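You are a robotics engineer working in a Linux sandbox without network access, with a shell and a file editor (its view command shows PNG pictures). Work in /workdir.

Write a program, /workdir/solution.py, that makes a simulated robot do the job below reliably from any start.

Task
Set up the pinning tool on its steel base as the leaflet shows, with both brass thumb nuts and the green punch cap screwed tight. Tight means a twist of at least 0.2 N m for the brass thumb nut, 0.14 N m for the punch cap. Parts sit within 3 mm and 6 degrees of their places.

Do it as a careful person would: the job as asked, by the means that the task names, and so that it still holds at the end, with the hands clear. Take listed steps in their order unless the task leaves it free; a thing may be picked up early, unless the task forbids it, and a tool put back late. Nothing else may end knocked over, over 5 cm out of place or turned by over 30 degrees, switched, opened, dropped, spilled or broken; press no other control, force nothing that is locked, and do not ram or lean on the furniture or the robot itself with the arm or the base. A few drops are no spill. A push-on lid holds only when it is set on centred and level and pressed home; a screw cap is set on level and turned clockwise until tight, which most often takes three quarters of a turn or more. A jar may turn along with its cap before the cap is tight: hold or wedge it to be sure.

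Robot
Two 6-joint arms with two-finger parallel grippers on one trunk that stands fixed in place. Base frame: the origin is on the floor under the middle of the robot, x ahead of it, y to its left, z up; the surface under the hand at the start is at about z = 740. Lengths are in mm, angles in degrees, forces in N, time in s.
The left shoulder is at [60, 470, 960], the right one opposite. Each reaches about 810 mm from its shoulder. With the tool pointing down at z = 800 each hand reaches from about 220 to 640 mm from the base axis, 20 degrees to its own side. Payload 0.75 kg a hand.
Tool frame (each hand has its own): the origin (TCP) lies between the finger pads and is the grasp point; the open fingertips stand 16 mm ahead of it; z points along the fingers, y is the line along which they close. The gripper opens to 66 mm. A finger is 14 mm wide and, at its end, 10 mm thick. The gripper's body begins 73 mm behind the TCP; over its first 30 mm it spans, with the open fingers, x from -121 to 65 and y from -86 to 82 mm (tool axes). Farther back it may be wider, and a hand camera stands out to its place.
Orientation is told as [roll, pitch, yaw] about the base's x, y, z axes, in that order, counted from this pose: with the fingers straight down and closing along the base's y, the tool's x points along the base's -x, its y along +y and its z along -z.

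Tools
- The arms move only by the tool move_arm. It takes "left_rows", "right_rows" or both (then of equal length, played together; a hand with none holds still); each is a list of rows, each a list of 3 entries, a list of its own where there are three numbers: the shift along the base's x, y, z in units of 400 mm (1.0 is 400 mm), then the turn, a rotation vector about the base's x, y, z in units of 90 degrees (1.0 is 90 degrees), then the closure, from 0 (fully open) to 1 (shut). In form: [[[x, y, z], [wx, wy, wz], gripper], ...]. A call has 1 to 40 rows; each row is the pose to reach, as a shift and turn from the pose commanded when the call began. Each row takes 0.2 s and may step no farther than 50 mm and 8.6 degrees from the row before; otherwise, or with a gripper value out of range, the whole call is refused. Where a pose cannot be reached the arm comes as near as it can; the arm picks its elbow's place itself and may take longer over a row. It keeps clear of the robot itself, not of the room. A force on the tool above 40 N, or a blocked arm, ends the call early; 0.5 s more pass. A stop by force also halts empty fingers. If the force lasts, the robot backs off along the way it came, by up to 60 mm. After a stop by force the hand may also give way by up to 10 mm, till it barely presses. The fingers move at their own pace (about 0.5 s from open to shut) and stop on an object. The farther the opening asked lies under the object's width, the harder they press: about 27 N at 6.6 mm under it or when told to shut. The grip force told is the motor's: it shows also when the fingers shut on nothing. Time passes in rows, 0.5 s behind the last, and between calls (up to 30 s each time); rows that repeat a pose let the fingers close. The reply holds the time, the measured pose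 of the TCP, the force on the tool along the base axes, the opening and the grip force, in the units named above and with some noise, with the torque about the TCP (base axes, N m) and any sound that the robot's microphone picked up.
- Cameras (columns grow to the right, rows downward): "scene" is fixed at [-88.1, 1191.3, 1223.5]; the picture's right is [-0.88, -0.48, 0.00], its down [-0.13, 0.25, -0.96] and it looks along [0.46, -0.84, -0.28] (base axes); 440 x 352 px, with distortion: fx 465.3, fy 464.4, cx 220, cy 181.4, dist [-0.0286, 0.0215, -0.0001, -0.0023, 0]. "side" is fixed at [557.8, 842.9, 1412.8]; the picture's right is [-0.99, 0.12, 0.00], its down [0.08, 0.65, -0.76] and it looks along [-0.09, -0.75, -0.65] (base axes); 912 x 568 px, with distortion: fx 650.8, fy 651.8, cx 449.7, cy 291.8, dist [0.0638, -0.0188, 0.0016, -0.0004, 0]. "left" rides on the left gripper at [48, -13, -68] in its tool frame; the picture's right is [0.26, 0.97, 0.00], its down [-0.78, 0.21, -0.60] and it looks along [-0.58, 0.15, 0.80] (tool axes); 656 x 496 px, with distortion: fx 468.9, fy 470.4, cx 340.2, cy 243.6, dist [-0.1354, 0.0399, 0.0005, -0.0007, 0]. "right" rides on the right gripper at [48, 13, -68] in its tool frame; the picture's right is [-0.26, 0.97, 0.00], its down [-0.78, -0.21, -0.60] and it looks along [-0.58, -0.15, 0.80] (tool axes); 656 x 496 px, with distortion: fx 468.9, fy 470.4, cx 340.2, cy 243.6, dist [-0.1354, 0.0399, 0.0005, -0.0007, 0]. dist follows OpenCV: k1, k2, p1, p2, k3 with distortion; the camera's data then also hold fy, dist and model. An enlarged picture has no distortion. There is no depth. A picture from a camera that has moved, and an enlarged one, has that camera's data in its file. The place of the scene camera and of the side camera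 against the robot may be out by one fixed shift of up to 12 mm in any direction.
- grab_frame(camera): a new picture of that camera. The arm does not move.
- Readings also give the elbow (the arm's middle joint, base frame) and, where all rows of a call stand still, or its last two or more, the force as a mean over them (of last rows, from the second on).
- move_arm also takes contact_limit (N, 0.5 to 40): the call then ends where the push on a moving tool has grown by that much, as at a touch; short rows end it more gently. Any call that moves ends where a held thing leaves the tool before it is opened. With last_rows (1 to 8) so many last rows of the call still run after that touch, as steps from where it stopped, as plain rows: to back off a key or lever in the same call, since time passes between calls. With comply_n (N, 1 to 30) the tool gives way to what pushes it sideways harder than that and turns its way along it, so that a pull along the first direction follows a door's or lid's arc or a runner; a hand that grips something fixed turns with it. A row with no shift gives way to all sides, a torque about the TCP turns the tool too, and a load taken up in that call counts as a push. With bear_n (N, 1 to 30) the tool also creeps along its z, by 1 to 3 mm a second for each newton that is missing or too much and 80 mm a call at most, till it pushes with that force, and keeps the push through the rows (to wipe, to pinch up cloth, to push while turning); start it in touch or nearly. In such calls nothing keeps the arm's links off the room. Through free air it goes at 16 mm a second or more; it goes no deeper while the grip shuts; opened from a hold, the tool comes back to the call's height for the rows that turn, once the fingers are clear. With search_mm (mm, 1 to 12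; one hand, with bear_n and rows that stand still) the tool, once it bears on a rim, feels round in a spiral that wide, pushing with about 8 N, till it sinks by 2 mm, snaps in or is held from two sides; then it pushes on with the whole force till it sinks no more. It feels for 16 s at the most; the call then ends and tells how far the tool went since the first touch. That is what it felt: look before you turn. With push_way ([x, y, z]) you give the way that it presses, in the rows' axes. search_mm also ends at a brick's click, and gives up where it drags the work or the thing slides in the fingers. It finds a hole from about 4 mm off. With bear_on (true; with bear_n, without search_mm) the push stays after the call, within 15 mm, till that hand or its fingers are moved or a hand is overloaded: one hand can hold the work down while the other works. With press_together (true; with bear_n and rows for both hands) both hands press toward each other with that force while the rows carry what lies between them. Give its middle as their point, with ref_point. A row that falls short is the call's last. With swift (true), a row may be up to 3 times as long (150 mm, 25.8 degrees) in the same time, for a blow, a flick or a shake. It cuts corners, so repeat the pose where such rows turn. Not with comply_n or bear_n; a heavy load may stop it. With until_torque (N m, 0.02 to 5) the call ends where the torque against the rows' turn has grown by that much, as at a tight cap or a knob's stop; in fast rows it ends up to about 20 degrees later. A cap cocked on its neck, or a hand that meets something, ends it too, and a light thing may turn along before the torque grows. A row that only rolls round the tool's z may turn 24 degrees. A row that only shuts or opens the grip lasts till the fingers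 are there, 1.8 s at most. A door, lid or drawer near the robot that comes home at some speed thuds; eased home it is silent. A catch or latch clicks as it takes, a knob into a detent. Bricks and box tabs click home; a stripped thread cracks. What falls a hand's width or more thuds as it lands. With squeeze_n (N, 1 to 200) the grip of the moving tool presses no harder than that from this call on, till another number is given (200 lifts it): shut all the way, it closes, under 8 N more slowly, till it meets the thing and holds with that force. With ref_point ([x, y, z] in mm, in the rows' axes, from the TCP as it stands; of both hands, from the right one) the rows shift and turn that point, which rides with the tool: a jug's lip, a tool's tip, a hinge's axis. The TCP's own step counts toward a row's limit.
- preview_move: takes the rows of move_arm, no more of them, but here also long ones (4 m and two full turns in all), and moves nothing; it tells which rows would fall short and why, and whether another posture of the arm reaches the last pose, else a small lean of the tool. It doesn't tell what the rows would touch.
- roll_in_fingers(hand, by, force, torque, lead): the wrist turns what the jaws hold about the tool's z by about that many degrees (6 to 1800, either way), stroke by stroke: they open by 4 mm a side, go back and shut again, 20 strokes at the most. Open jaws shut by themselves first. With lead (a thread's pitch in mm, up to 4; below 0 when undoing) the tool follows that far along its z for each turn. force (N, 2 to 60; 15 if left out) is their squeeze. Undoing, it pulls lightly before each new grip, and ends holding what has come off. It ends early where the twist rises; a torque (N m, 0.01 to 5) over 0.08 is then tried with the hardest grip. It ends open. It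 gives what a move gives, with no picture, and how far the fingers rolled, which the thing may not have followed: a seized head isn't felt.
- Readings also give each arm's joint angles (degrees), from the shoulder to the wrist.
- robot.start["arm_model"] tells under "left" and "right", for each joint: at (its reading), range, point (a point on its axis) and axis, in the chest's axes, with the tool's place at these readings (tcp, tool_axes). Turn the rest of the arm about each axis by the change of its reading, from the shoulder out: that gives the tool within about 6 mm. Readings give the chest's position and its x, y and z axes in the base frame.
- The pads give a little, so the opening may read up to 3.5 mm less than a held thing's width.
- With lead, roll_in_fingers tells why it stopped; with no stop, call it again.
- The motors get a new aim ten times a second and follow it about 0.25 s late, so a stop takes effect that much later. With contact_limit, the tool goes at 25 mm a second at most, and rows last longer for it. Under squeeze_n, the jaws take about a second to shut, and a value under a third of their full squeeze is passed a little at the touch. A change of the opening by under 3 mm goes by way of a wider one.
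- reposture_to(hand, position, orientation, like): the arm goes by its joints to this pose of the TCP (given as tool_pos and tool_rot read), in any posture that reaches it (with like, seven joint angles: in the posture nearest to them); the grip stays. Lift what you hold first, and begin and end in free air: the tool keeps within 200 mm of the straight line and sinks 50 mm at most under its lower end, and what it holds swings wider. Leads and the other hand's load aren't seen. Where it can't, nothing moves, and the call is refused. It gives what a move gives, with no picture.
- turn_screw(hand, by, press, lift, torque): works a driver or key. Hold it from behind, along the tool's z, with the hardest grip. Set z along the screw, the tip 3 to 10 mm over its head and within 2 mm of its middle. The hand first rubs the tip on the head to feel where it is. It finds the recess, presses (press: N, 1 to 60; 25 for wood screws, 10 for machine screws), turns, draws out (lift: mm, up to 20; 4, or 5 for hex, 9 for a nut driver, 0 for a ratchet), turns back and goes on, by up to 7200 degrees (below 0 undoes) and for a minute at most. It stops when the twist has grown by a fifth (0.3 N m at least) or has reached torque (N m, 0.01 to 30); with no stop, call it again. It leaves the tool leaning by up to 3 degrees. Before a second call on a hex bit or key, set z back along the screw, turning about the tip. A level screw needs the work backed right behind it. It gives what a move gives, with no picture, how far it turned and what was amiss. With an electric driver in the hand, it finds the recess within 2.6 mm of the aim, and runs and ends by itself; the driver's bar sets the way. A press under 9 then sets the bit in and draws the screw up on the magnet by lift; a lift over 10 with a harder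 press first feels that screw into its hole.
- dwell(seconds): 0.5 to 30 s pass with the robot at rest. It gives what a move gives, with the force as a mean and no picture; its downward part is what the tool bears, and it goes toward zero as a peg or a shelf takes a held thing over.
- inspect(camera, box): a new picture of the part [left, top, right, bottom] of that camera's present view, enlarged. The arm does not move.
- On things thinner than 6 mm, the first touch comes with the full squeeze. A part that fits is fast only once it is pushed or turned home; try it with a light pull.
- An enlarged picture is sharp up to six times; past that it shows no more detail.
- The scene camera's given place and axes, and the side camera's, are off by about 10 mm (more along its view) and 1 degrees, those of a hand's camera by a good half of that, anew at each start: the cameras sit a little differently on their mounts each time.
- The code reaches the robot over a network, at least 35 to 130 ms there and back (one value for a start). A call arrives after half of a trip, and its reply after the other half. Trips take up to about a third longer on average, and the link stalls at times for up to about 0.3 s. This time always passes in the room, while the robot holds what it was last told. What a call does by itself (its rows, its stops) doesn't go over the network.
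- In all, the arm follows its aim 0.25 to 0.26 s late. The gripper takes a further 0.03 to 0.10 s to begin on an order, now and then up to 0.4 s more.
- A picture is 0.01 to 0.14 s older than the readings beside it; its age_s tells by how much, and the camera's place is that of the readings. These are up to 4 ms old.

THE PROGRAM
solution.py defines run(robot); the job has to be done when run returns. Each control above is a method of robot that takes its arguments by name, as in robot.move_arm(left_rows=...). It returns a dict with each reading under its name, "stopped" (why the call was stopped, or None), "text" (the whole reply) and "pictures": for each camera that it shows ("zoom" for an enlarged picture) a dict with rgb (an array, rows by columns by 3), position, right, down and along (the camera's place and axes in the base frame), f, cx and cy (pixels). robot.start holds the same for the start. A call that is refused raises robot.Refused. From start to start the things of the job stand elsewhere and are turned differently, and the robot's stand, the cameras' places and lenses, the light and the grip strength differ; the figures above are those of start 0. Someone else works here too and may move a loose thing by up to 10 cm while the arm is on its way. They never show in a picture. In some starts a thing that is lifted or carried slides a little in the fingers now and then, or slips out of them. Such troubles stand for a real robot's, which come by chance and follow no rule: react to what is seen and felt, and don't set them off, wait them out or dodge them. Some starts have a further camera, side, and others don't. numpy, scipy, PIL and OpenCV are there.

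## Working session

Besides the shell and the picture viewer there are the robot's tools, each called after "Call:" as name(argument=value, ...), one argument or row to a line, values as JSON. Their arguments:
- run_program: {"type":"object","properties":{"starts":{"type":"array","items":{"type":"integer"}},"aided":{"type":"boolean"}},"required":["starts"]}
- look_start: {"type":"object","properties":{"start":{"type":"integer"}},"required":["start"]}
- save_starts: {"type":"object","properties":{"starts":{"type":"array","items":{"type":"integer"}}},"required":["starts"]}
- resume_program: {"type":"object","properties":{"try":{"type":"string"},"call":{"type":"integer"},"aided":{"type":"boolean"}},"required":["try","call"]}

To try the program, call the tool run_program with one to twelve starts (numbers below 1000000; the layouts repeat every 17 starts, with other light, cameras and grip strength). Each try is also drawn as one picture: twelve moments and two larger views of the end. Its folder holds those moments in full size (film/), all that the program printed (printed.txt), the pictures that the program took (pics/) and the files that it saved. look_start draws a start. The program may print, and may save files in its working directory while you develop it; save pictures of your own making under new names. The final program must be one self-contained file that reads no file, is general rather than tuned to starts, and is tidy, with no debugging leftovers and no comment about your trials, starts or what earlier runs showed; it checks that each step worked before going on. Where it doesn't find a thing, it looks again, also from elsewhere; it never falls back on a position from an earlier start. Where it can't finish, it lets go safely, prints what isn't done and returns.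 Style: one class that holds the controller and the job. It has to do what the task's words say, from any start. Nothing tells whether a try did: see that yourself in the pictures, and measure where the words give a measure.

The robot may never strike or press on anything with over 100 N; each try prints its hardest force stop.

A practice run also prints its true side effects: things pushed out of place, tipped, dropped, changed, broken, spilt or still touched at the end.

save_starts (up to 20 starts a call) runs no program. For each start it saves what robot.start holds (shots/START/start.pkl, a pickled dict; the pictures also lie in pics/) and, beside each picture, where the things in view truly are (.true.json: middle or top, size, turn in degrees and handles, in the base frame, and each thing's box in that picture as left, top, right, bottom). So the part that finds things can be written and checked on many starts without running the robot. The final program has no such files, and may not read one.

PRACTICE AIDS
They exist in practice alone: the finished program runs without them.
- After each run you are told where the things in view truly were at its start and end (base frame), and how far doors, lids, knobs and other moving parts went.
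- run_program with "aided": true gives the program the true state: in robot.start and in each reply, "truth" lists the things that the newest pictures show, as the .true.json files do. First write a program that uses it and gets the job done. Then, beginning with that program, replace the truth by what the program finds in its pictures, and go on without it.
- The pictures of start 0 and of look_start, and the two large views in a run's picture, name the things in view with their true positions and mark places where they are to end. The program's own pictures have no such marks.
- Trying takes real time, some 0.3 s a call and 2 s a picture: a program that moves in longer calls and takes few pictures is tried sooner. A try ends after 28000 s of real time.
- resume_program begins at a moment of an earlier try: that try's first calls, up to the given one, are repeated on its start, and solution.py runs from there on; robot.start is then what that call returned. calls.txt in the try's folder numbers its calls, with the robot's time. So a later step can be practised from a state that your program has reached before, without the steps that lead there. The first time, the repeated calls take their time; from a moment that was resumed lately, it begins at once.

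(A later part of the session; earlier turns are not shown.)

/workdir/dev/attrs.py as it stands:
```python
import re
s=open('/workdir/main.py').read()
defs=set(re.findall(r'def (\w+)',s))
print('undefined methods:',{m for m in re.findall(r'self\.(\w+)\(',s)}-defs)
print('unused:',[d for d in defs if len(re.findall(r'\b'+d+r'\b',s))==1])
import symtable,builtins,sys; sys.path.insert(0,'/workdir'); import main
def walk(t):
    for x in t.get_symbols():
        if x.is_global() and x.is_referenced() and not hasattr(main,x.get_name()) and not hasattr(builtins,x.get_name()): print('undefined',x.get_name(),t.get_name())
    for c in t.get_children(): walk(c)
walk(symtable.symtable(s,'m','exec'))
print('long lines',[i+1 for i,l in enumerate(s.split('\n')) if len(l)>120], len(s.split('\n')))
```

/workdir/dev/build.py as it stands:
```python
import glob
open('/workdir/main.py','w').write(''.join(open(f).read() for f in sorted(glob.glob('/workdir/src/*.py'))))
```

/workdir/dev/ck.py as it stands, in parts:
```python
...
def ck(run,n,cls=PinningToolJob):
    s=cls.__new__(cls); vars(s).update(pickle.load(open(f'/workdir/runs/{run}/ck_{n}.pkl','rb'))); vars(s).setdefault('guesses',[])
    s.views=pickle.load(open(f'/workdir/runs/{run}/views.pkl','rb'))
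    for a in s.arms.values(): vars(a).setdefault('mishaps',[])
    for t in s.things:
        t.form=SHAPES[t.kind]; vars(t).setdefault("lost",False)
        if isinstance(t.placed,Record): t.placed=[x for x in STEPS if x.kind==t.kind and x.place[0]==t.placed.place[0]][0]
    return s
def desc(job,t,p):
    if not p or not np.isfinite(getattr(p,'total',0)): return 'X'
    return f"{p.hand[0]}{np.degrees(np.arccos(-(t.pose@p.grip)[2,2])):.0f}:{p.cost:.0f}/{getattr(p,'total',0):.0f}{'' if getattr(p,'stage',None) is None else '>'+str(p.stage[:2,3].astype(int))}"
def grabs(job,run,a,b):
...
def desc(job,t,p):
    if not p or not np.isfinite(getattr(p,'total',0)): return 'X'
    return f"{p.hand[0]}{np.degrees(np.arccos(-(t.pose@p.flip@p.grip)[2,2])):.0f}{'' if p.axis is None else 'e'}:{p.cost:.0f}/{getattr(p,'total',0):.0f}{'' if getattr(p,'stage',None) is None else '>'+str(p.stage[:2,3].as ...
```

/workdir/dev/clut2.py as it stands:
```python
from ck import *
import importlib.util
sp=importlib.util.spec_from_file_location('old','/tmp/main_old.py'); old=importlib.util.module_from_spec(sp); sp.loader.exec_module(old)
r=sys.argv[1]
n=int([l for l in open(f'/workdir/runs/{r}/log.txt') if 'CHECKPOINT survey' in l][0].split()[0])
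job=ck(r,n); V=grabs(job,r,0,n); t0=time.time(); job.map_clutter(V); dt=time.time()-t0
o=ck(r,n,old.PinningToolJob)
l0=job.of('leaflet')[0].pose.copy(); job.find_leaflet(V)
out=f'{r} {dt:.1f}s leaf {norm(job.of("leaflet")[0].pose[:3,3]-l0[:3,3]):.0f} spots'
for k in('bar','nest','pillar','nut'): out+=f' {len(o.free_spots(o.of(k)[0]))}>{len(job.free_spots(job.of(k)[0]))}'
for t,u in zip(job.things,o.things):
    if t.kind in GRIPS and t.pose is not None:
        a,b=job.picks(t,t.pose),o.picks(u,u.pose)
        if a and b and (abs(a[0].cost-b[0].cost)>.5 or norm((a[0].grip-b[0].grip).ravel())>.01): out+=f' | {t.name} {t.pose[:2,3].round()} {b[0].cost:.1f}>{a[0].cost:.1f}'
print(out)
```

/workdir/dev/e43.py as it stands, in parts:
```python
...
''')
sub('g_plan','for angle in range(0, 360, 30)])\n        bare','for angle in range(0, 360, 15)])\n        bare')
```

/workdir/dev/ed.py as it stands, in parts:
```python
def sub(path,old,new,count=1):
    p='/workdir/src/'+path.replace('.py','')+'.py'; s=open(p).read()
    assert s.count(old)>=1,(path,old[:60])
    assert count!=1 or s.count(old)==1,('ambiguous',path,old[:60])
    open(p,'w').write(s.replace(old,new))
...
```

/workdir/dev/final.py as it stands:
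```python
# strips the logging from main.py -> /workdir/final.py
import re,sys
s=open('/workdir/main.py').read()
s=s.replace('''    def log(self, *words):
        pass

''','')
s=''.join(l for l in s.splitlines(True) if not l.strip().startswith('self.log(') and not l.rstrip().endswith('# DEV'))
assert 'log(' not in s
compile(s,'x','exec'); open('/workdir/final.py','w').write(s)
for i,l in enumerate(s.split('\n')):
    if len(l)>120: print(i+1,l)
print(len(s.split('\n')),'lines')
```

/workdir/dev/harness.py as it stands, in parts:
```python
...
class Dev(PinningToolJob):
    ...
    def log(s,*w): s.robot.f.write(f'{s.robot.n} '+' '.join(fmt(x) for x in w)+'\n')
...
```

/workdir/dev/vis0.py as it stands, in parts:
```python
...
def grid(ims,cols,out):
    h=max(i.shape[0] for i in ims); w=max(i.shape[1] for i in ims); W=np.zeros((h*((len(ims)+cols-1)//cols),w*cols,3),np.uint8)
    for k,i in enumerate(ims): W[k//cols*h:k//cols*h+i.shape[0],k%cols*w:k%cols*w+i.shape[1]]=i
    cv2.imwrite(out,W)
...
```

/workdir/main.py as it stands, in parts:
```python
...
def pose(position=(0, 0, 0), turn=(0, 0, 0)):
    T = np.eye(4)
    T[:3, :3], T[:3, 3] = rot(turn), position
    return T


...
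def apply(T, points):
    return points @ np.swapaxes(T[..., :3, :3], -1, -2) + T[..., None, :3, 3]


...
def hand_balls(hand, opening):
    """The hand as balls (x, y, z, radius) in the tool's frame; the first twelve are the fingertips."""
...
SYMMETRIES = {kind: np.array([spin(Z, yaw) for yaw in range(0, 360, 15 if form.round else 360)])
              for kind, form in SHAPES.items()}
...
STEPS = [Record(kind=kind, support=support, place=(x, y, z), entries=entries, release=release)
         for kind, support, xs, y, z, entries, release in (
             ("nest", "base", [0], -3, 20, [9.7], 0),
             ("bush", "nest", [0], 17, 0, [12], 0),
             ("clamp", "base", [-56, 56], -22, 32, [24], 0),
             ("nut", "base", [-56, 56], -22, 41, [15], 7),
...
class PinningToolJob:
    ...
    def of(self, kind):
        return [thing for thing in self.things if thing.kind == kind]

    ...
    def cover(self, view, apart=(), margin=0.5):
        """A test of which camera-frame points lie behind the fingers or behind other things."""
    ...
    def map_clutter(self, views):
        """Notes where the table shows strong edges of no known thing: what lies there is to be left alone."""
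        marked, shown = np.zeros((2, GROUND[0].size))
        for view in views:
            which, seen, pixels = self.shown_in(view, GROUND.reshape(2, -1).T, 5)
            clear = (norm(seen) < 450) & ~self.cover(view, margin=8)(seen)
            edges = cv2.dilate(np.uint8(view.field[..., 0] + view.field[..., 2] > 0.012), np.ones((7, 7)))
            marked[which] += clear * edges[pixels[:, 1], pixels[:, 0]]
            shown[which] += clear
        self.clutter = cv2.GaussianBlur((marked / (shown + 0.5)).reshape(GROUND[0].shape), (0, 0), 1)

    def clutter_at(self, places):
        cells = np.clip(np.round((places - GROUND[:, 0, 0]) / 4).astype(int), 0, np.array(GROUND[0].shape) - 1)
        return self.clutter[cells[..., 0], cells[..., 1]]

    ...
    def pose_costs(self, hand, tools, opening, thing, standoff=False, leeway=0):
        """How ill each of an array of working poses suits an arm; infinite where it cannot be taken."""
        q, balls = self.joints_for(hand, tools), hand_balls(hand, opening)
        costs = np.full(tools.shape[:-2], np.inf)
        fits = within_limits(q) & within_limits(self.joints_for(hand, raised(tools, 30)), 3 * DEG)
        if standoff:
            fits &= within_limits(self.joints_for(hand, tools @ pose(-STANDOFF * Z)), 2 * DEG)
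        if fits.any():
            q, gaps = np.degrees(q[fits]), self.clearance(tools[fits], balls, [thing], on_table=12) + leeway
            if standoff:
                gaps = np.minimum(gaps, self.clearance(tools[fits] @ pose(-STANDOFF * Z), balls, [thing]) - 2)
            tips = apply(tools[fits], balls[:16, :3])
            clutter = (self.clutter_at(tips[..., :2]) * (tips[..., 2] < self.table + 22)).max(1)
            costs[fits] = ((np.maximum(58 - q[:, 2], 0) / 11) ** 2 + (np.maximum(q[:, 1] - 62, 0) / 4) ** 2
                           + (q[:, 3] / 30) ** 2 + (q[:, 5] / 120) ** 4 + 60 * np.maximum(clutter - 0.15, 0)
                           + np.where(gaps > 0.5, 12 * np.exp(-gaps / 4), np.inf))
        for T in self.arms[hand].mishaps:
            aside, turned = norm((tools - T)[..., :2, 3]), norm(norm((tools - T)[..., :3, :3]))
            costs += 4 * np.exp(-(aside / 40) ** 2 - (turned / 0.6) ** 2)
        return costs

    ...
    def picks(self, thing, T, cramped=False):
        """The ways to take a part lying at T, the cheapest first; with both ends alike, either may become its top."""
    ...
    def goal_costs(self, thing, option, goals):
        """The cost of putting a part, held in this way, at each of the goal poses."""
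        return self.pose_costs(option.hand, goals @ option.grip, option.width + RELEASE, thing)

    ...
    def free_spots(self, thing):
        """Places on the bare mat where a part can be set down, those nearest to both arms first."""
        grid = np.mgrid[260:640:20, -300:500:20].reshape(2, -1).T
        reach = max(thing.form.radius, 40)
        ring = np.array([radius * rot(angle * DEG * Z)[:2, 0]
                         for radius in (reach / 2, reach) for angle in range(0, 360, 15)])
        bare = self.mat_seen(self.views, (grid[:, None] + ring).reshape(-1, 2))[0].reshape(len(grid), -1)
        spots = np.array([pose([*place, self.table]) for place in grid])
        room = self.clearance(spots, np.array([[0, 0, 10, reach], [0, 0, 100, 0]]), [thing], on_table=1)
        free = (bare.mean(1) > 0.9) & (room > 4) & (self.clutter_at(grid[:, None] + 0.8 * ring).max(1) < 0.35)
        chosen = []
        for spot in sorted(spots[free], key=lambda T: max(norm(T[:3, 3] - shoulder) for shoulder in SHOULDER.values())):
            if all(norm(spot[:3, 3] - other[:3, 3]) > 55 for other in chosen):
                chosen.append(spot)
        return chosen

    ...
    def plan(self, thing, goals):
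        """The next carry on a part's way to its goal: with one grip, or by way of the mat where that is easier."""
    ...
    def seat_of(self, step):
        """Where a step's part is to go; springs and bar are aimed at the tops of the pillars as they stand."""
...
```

```bash
cd /workdir/dev; cat > e1.py <<'E'
from ed import *
sub('e_find','~self.cover(view, margin=8)(seen)','~self.cover(view, margin=14)(seen)')
sub('g_plan','60 * np.maximum(clutter - 0.15, 0)','25 * np.maximum(clutter - 0.3, 0)')
sub('g_plan','for angle in range(0, 360, 15)])\n        bare','for angle in range(0, 360, 30)])\n        bare')
sub('g_plan',' & (room > 4) & (self.clutter_at(grid[:, None] + 0.8 * ring).max(1) < 0.35)',' & (room > 4)')
E
cat ed.py; python3 e1.py; cd ..; python3 dev/build.py; cd dev; ls ../runs | grep "^029\|^027" | xargs -P2 -n1 python3 clut2.py
```

```text
def sub(path,old,new,count=1):
    p='/workdir/src/'+path.replace('.py','')+'.py'; s=open(p).read()
    assert s.count(old)>=1,(path,old[:60])
    assert count!=1 or s.count(old)==1,('ambiguous',path,old[:60])
    open(p,'w').write(s.replace(old,new))
def between(path,a,b,new):
    p='/workdir/src/'+path.replace('.py','')+'.py'; s=open(p).read(); i=s.index(a); j=s.index(b,i+1) if b else len(s)
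    open(p,'w').write(s[:i]+new+s[j:])
027_start34 0.9s leaf 0 spots 11>11 23>23 23>23 25>25
027_start35 1.5s leaf 0 spots 3>3 15>15 23>23 30>30
027_start37 0.9s leaf 0 spots 2>2 18>18 21>21 24>24
027_start39 0.9s leaf 4 spots 4>4 14>14 20>20 24>24 | nut 1 [329. 300.] 0.0>0.0
027_start40 0.9s leaf 0 spots 6>6 18>18 21>21 24>24
027_start43 1.1s leaf 0 spots 6>6 16>16 21>21 25>25
027_start44 1.1s leaf 0 spots 8>8 20>20 22>22 27>27 | clamp 1 [397. -85.] 0.1>1.1
027_start45 0.9s leaf 0 spots 2>2 16>16 21>21 25>25 | bush [352. 294.] 0.0>0.0 | nut 1 [584. 399.] 0.5>0.7
027_start47 1.3s leaf 0 spots 9>9 24>24 25>25 28>28
027_start46 2.0s leaf 0 spots 1>1 20>20 26>26 28>28 | bush [403. 512.] 0.0>0.2
027_start49 1.3s leaf 0 spots 3>3 18>18 25>25 27>27
027_start50 1.4s leaf 0 spots 7>7 27>27 31>31 32>32 | nut 2 [488.  40.] 0.6>0.6
029_start70 1.2s leaf 0 spots 12>12 22>22 29>29 35>35 | punch [348.  90.] 0.2>0.4
029_start71 2.1s leaf 0 spots 3>3 19>19 25>25 28>28
029_start72 2.1s leaf 0 spots 9>9 26>26 31>31 36>36
029_start73 1.0s leaf 0 spots 2>2 11>11 19>19 23>23
029_start74 1.3s leaf 0 spots 5>5 16>16 22>22 25>25
029_start75 1.4s leaf 0 spots 8>8 19>19 23>23 24>24
029_start76 1.4s leaf 0 spots 6>6 23>23 25>25 27>27
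029_start77 1.0s leaf 0 spots 6>6 15>15 20>20 25>25
029_start78 1.2s leaf 0 spots 8>8 20>20 24>24 27>27 | clamp 1 [397. -84.] 0.1>1.1
029_start79 0.9s leaf 0 spots 2>2 21>21 23>23 26>26
029_start81 1.0s leaf 0 spots 8>8 22>22 24>24 26>26
029_start80 1.7s leaf 0 spots 2>2 22>22 28>28 29>29 | bush [403. 512.] 0.0>0.0
```

```bash
cd /workdir/dev; cat > clut4.py <<'E'
from ck import *
r='029_start77'
job=ck(r,35); V=grabs(job,r,0,35); job.map_clutter(V); cl=job.clutter
job=ck(r,168)
for c in (cl*0,cl):
    job.clutter=c
    t=job.of('clamp')[0]
    step=[s for s in STEPS if s.kind=='clamp'][1]
    goals=job.seat_of(step)@SYMMETRIES['clamp']
    p=job.plan(t,goals); T=t.pose@p.flip@p.grip
    tips=apply(T,hand_balls(p.hand,p.opening)[:16,:3]); job.clutter=cl
    print(desc(job,t,p),p.axis,t.pose[:2,3].round(),job.clutter_at(tips[:,:2]).round(2), tips[:4,:2].round())
E
python3 clut4.py; cat chaos2.py; cat fresh.py | head -50
```

```text
r32e:4/7 [0. 1. 0.] [ 352. -259.] [0.37 0.   0.22 0.   0.42 0.   0.37 0.   0.16 0.   0.55 0.   0.01 0.   0.59 0.  ] [[ 357. -281.]
 [ 352. -237.]
 [ 353. -282.]
 [ 348. -238.]]
r32e:7/10 [0. 1. 0.] [ 352. -259.] [0.37 0.   0.22 0.   0.42 0.   0.37 0.   0.16 0.   0.55 0.   0.01 0.   0.59 0.  ] [[ 357. -281.]
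 [ 352. -237.]
 [ 353. -282.]
 [ 348. -238.]]
import sys; sys.path.insert(0,'/workdir/dev')
from harness import *
main.PATIENCE=5
def run(robot):
    job=Chaos2(Rec(robot)); guarded(job,job.run)
import sys; sys.path.insert(0,'/workdir/dev')
from harness import *
def run(robot):
    job=Dev(Rec(robot)); guarded(job,job.run)
```

```bash
cd /workdir/dev; cat > e1.py <<'E'
from ed import *
sub('g_plan','25 * np.maximum(clutter - 0.3, 0)','60 * np.maximum(clutter - 0.3, 0)')
E
python3 e1.py; cd ..; python3 dev/build.py; cd dev; python3 clut4.py; ls ../runs | grep "^029\|^027" | xargs -P2 -n1 python3 clut2.py | grep "|"
```

```text
r32e:4/7 [0. 1. 0.] [ 352. -259.] [0.37 0.   0.22 0.   0.42 0.   0.37 0.   0.16 0.   0.55 0.   0.01 0.   0.59 0.  ] [[ 357. -281.]
 [ 352. -237.]
 [ 353. -282.]
 [ 348. -238.]]
r32e:11/15 [0. 1. 0.] [ 352. -259.] [0.37 0.   0.22 0.   0.42 0.   0.37 0.   0.16 0.   0.55 0.   0.01 0.   0.59 0.  ] [[ 357. -281.]
 [ 352. -237.]
 [ 353. -282.]
 [ 348. -238.]]
027_start39 1.0s leaf 4 spots 4>4 14>14 20>20 24>24 | nut 1 [329. 300.] 0.0>0.0
027_start44 1.0s leaf 0 spots 8>8 20>20 22>22 27>27 | clamp 1 [397. -85.] 0.1>1.1
027_start45 0.9s leaf 0 spots 2>2 16>16 21>21 25>25 | bush [352. 294.] 0.0>0.0 | nut 1 [584. 399.] 0.5>0.7
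027_start46 1.8s leaf 0 spots 1>1 20>20 26>26 28>28 | bush [403. 512.] 0.0>0.2
027_start50 1.4s leaf 0 spots 7>7 27>27 31>31 32>32 | nut 2 [488.  40.] 0.6>0.6
029_start70 1.0s leaf 0 spots 12>12 22>22 29>29 35>35 | punch [348.  90.] 0.2>0.4
029_start78 1.0s leaf 0 spots 8>8 20>20 24>24 27>27 | clamp 1 [397. -84.] 0.1>1.1
029_start80 2.3s leaf 0 spots 2>2 22>22 28>28 29>29 | bush [403. 512.] 0.0>0.0
```

```bash
cd /workdir/dev; cat >> clut4.py <<'E'
print(np.degrees(np.arctan2(t.pose[1,0],t.pose[0,0])))
for o in job.picks(t,t.pose)[:14]:
    T=t.pose@o.flip@o.grip; tips=apply(T,hand_balls(o.hand,o.opening)[:16,:3])
    print(desc(job,t,o),o.axis,(job.clutter_at(tips[:,:2])*(tips[:,2]<job.table+22)).max().round(2), job.goal_costs(t,o,goals).min().round(1))
E
python3 clut4.py | tail -15
```

```text
-174.10214961525597
r0e:1/0 [1. 0. 0.] 0.01 inf
r4e:1/0 [1. 0. 0.] 0.04 inf
r4e:1/0 [1. 0. 0.] 0.01 inf
r8e:1/0 [1. 0. 0.] 0.04 inf
r12e:2/0 [1. 0. 0.] 0.01 inf
r8e:2/0 [1. 0. 0.] 0.0 inf
r4e:2/0 [1. 0. 0.] 0.03 inf
r0e:2/0 [1. 0. 0.] 0.03 inf
r8e:2/0 [1. 0. 0.] 0.03 inf
r16e:2/0 [1. 0. 0.] 0.01 inf
r4e:2/0 [1. 0. 0.] 0.01 inf
r12e:2/0 [1. 0. 0.] 0.0 inf
r12e:3/0 [1. 0. 0.] 0.0 inf
r20e:3/0 [1. 0. 0.] 0.01 inf
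```

```bash
cd /workdir/dev; cat > e1.py <<'E'
from ed import *
sub('g_plan','60 * np.maximum(clutter - 0.3, 0)','100 * np.clip(clutter - 0.3, 0, 0.2)')
E
python3 e1.py; cd ..; python3 dev/build.py; cd dev; python3 clut4.py | head -8; ls ../runs | grep "^029\|^027" | xargs -P2 -n1 python3 clut2.py | grep "|"; cat harness.py
```

```text
r32e:4/7 [0. 1. 0.] [ 352. -259.] [0.37 0.   0.22 0.   0.42 0.   0.37 0.   0.16 0.   0.55 0.   0.01 0.   0.59 0.  ] [[ 357. -281.]
 [ 352. -237.]
 [ 353. -282.]
 [ 348. -238.]]
r0e:1/5>[ 340 -120]t0 [1. 0. 0.] [ 352. -259.] [0.   0.   0.   0.   0.   0.   0.   0.   0.   0.01 0.   0.   0.   0.06 0.   0.04] [[ 386. -252.]
 [ 318. -259.]
 [ 386. -257.]
 [ 319. -264.]]
027_start39 1.2s leaf 4 spots 4>4 14>14 20>20 24>24 | nut 1 [329. 300.] 0.0>0.0
027_start44 1.2s leaf 0 spots 8>8 20>20 22>22 27>27 | clamp 1 [397. -85.] 0.1>1.1
027_start45 1.3s leaf 0 spots 2>2 16>16 21>21 25>25 | bush [352. 294.] 0.0>0.0 | nut 1 [584. 399.] 0.5>0.7
027_start46 2.3s leaf 0 spots 1>1 20>20 26>26 28>28 | bush [403. 512.] 0.0>0.2
027_start50 1.1s leaf 0 spots 7>7 27>27 31>31 32>32 | nut 2 [488.  40.] 0.6>0.6
029_start70 1.1s leaf 0 spots 12>12 22>22 29>29 35>35 | punch [348.  90.] 0.2>0.4
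029_start78 1.0s leaf 0 spots 8>8 20>20 24>24 27>27 | clamp 1 [397. -84.] 0.1>1.1
029_start80 1.9s leaf 0 spots 2>2 22>22 28>28 29>29 | bush [403. 512.] 0.0>0.0
import fcntl,resource,sys,pickle,time,traceback,os
os.environ.setdefault('OMP_NUM_THREADS','1')
sys.path[:0]=['/workdir','/workdir/dev']
from main import *
import main
Trouble=RuntimeError
cv2.setNumThreads(1)
np.set_printoptions(precision=2,suppress=True,linewidth=220)
NAME={'tool base':'base','nest block':'nest','anvil bush':'bush','strap clamp':'clamp','brass thumb nut':'nut','guide pillar':'pillar','die spring':'spring','top bar':'bar','punch':'punch','punch cap':'cap','leaflet':'leaflet'}
class Rec:
    def __init__(s,robot,n=0): s._r=robot; s.start=robot.start; s.Refused=robot.Refused; s.n=n; s.L=[]; s.f=open('log.txt','w',buffering=1); s.truth=[]; s.t=0; s.L.append({**{k:v for k,v in robot.start.items() if k!='pictures'},'name':'start','n':n,'pics':{c:{k:v for k,v in p.items() if k!='rgb'} for c,p in robot.start.get('pictures',{}).items()}})
    def flush(s):
        with open('log.pkl','ab') as f: pickle.dump(s.L,f)
        s.L=[]
    def __getattr__(s,name):
        def call(**kw):
            rep=getattr(s._r,name)(**kw); s.n+=1; s.t=rep.get('t',s.t)
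            d={k:v for k,v in rep.items() if k!='pictures'}; d['pics']={c:{k:v for k,v in p.items() if k!='rgb'} for c,p in rep.get('pictures',{}).items()}
            d.update(name=name,n=s.n,kw=kw); s.L.append(d)
            if rep.get('truth'): s.truth=rep['truth']
            txt=rep.get('text','')
            extra=[l for l in txt.split('\n') if l and not l.startswith(('t:','left_','right_','chest','truth','stops so far')) and 'joints allow' not in l]
            if name!='grab_frame' and extra: s.f.write(f'{s.n} TEXT {extra}\n')
            return rep
        return call
def fmt(w):
    if isinstance(w,(float,np.floating)): return f'{w:.2f}'
    return str(w).replace('np.float64','').replace('\n',' ')
def snapshot(job):
    forms=[t.form for t in job.things]
    for t in job.things: t.form=None
    r=pickle.dumps((job.arms,job.things,job.table,job.covariance.astype(np.float32)))
    for t,f in zip(job.things,forms): t.form=f
    return r
class Dev(PinningToolJob):
    def do_step(s,step):
        super().do_step(step); s.truth([step.kind,'base']); s.checkpoint(step.kind+str(step.place[0]))
    def candidates(s,*a):
        with open(f'/tmp/lock{os.getpid()%2}','w') as f:
            fcntl.flock(f,fcntl.LOCK_EX); return super().candidates(*a)
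    def survey(s):
        super().survey(); s.truth(); s.checkpoint('survey')
    def recover(s):
        s.truth(); s.checkpoint('recover'); super().recover()
    def debug_stroke(s,hand,k): pass
    def log(s,*w): s.robot.f.write(f'{s.robot.n} '+' '.join(fmt(x) for x in w)+'\n')
    def play(s,hand,commands,*a,**k):
        r=super().play(hand,commands,*a,**k); arm=s.arms[hand]
        s.robot.L[-1]['ctl']=dict(hand=hand,command=commands[-1].copy(),q=arm.q.copy(),aim=arm.aim.copy(),bias=arm.bias.copy(),off=arm.offset+arm.wander,held=arm.held and arm.held.name)
        return r
    def absorb(s,view,doubts=None):
        r=super().absorb(view,doubts)
        if doubts is not None and s.robot.L: s.robot.L[-1]['state']=snapshot(s); s.robot.L[-1]['view']={k:v for k,v in vars(view).items() if k not in('rgb','field','colours')}
        return r
    def truth(s,kinds=None):
        s.log('TRUTH',[(NAME[t['name']],t['centre'],t['yaw'],t['tilt'],t['foot_top_z']) for t in s.robot.truth if t['name'] in NAME and (not kinds or NAME[t['name']] in kinds)])
    def checkpoint(s,tag):
        s.log('CHECKPOINT',tag,'t',s.robot.t,'cpu',time.process_time(),'MB',resource.getrusage(0).ru_maxrss//1000)
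        d={k:v for k,v in vars(s).items() if k not in('robot','views','troubles')}
        if s.views and not os.path.exists('views.pkl'): pickle.dump(s.views,open('views.pkl','wb'))
        pickle.dump(d,open(f'ck_{s.robot.n}.pkl','wb')); s.robot.flush()
    @classmethod
    def resume(cls,robot,run,n):
        s=cls.__new__(cls); vars(s).update(pickle.load(open(f'/workdir/runs/{run}/ck_{n}.pkl','rb'))); s.robot=Rec(robot,n); vars(s).setdefault('guesses',[]); s.troubles=(RuntimeError,ValueError,robot.Refused)
        s.views=pickle.load(open(f'/workdir/runs/{run}/views.pkl','rb'))
        for h,a in s.arms.items():
            for k,v in dict(synced=True,angles=robot.start[h+'_joint angles'],force=np.zeros(3),mishaps=[]).items(): vars(a).setdefault(k,v)
        for t in s.things:
            t.form=SHAPES[t.kind]
            if isinstance(t.placed,Record): t.placed=[x for x in STEPS if x.kind==t.kind and x.place[0]==t.placed.place[0]][0]
            for k,v in dict(last=None,doubted=False,lost=False,score=0).items(): vars(t).setdefault(k,v)
        return s
def guarded(job,f):
    try: f()
    except Exception: tb=traceback.format_exc(); job.log(tb); print(tb[-600:])
    job.checkpoint('end')

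class Chaos(Dev):
    """drops every part once on its way"""
    def __init__(s,robot,kinds=None,screw=False):
        super().__init__(robot); s.dropped=set(); s.kinds=kinds; s.screw=screw
        s.rng=np.random.default_rng(int(abs(robot.start['left_tool_pos'][0]*1000+robot.start['right_tool_pos'][1]*77))+int(time.time())//3600)
    def travel(s,hand,T,opening=None):
        t=s.arms[hand].held
        if t and t.name not in s.dropped and (s.kinds is None or t.kind in s.kinds):
            s.dropped.add(t.name); s.frac=s.rng.uniform(0,.35) if s.rng.random()<.65 else s.rng.uniform(.35,.9); s.log('CHAOS',t.name,s.frac)
        try: super().travel(hand,T,opening)
        finally: s.frac=None
    frac=None
    shove=True
    def insert(s,thing,step,option):
        if s.shove and thing.name in s.dropped:
            s.shove=False
            if s.rng.random()<.4:
                b=s.of('base')[0]; a=s.rng.uniform(0,6.28); b.pose=pose(s.rng.uniform(25,80)*np.array([np.cos(a),np.sin(a),0]))@b.pose@spin(Z,s.rng.uniform(-15,15)); s.log('SHOVE',b.pose[:3,3])
        return super().insert(thing,step,option)
    def play(s,hand,commands,*a,**k):
        if s.frac is None or not s.arms[hand].held: return super().play(hand,commands,*a,**k)
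        n=min(int(s.frac*len(commands)),34); s.frac=None; real=s.robot._r
        class Fake:
            def move_arm(_,**kw):
                rows=kw[hand+'_rows'][:n+4]; rows=[[r[0],r[1],r[2] if i<n else max(0,1-(s.arms[hand].width+14)/66)] for i,r in enumerate(rows)]
                rep=dict(real.move_arm(**{hand+'_rows':rows})); rep['stopped']=rep['stopped'] or 'fake drop'; return rep
        s.robot._r=Fake()
        try: return super().play(hand,commands,*a,**k)
        finally: s.robot._r=real
    def tighten(s,thing,step):
        return super().tighten(thing,step) if s.screw else 'left'
    def check_clamp(s,hand,nut):
        if s.screw: super().check_clamp(hand,nut)
    def persist(s,action,*a):
        try: return super().persist(action,*a)
        except Trouble as t:
            s.log('GAVEUP',t); print('GAVEUP',t)
            if action.__name__!='do_step' or a[0].kind in('nest','pillar','bar') or any(x.held for x in s.arms.values()): raise
    def search(s,thing):
        super().search(thing); s.log('SEARCH',thing.name,None if thing.pose is None else (middle_of(thing.form,thing.pose).round(),thing.pose[:3,2].round(2))); s.truth([thing.kind]); s.checkpoint('search')

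class Chaos2(Chaos):
    """each part meets one trouble: a drop, a failed insertion, a slide, or being unseen"""
    def __init__(s,robot):
        super().__init__(robot); s.fate={t.name:s.rng.choice(['drop','back','slide','unseen','letdown'],p=[.58,.14,.1,.1,.08]) for t in s.things}
        s.dropped={n for n,f in s.fate.items() if f!='drop'}; s.shove=False; s.blind=0; s.norecover=0
    def insert(s,thing,step,option):
        f=s.fate[thing.name]; s.fate[thing.name]=None
        if f=='slide':
            d=s.rng.uniform(.3,.95)*min(s.room_to_slide(thing),30)*.8; s.log('CHAOS slide',thing.name,d)
            thing.pose=inv(s.tool(thing.holder))@raised(s.place_of(thing),d)
        s.now=f
        return super().insert(thing,step,option)
    now=None
    def engage(s,thing,step,turn):
        f,s.now=s.now,None
        if f in('back','unseen'):
            s.log('CHAOS',f,thing.name); s.blind=2*(f=='unseen'); raise RuntimeError('fake '+f)
        if f=='letdown': s.log('CHAOS',f,thing.name); s.norecover=1; raise RuntimeError('fake '+f)
        return super().engage(thing,step,turn)
    def stage(s,thing,option):
        if s.norecover==1:
            s.norecover=2; s.travel(thing.holder,s.hover(thing,option.stage,40)); raise RuntimeError('fake stage')
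        return super().stage(thing,option)
    def recover(s):
        if s.norecover==2: s.norecover=0; raise RuntimeError('fake recover')
        try: return super().recover()
        except Exception as e: s.log('RECOVERFAIL',e,traceback.format_exc() if type(e) is not RuntimeError else ''); raise
    def look_at_held(s,thing):
        if s.blind: s.blind-=1; return False
        return super().look_at_held(thing)
```

```bash
cd /workdir; cat >> dev/harness.py <<'E'
    def search(s,thing):
        s.failed=getattr(s,'failed',{})
        if s.failed.get(thing.name,0)>=1 and thing.pose is None: s.log('SKIPSEARCH',thing.name); return
        super().search(thing)
        if thing.pose is None: s.failed[thing.name]=s.failed.get(thing.name,0)+1
E
sed -i "s/vars(s).setdefault('guesses',\[\])/vars(s).setdefault('guesses',[]); vars(s).setdefault('clutter',np.zeros(GROUND[0].shape))/" dev/harness.py dev/ck.py
python3 dev/attrs.py | grep -v top | head; cp dev/chaos2.py solution.py
```

```text
undefined methods: set()
unused: ['__init__']
long lines [822, 1117, 1158, 1188, 1955, 2004] 2056
```

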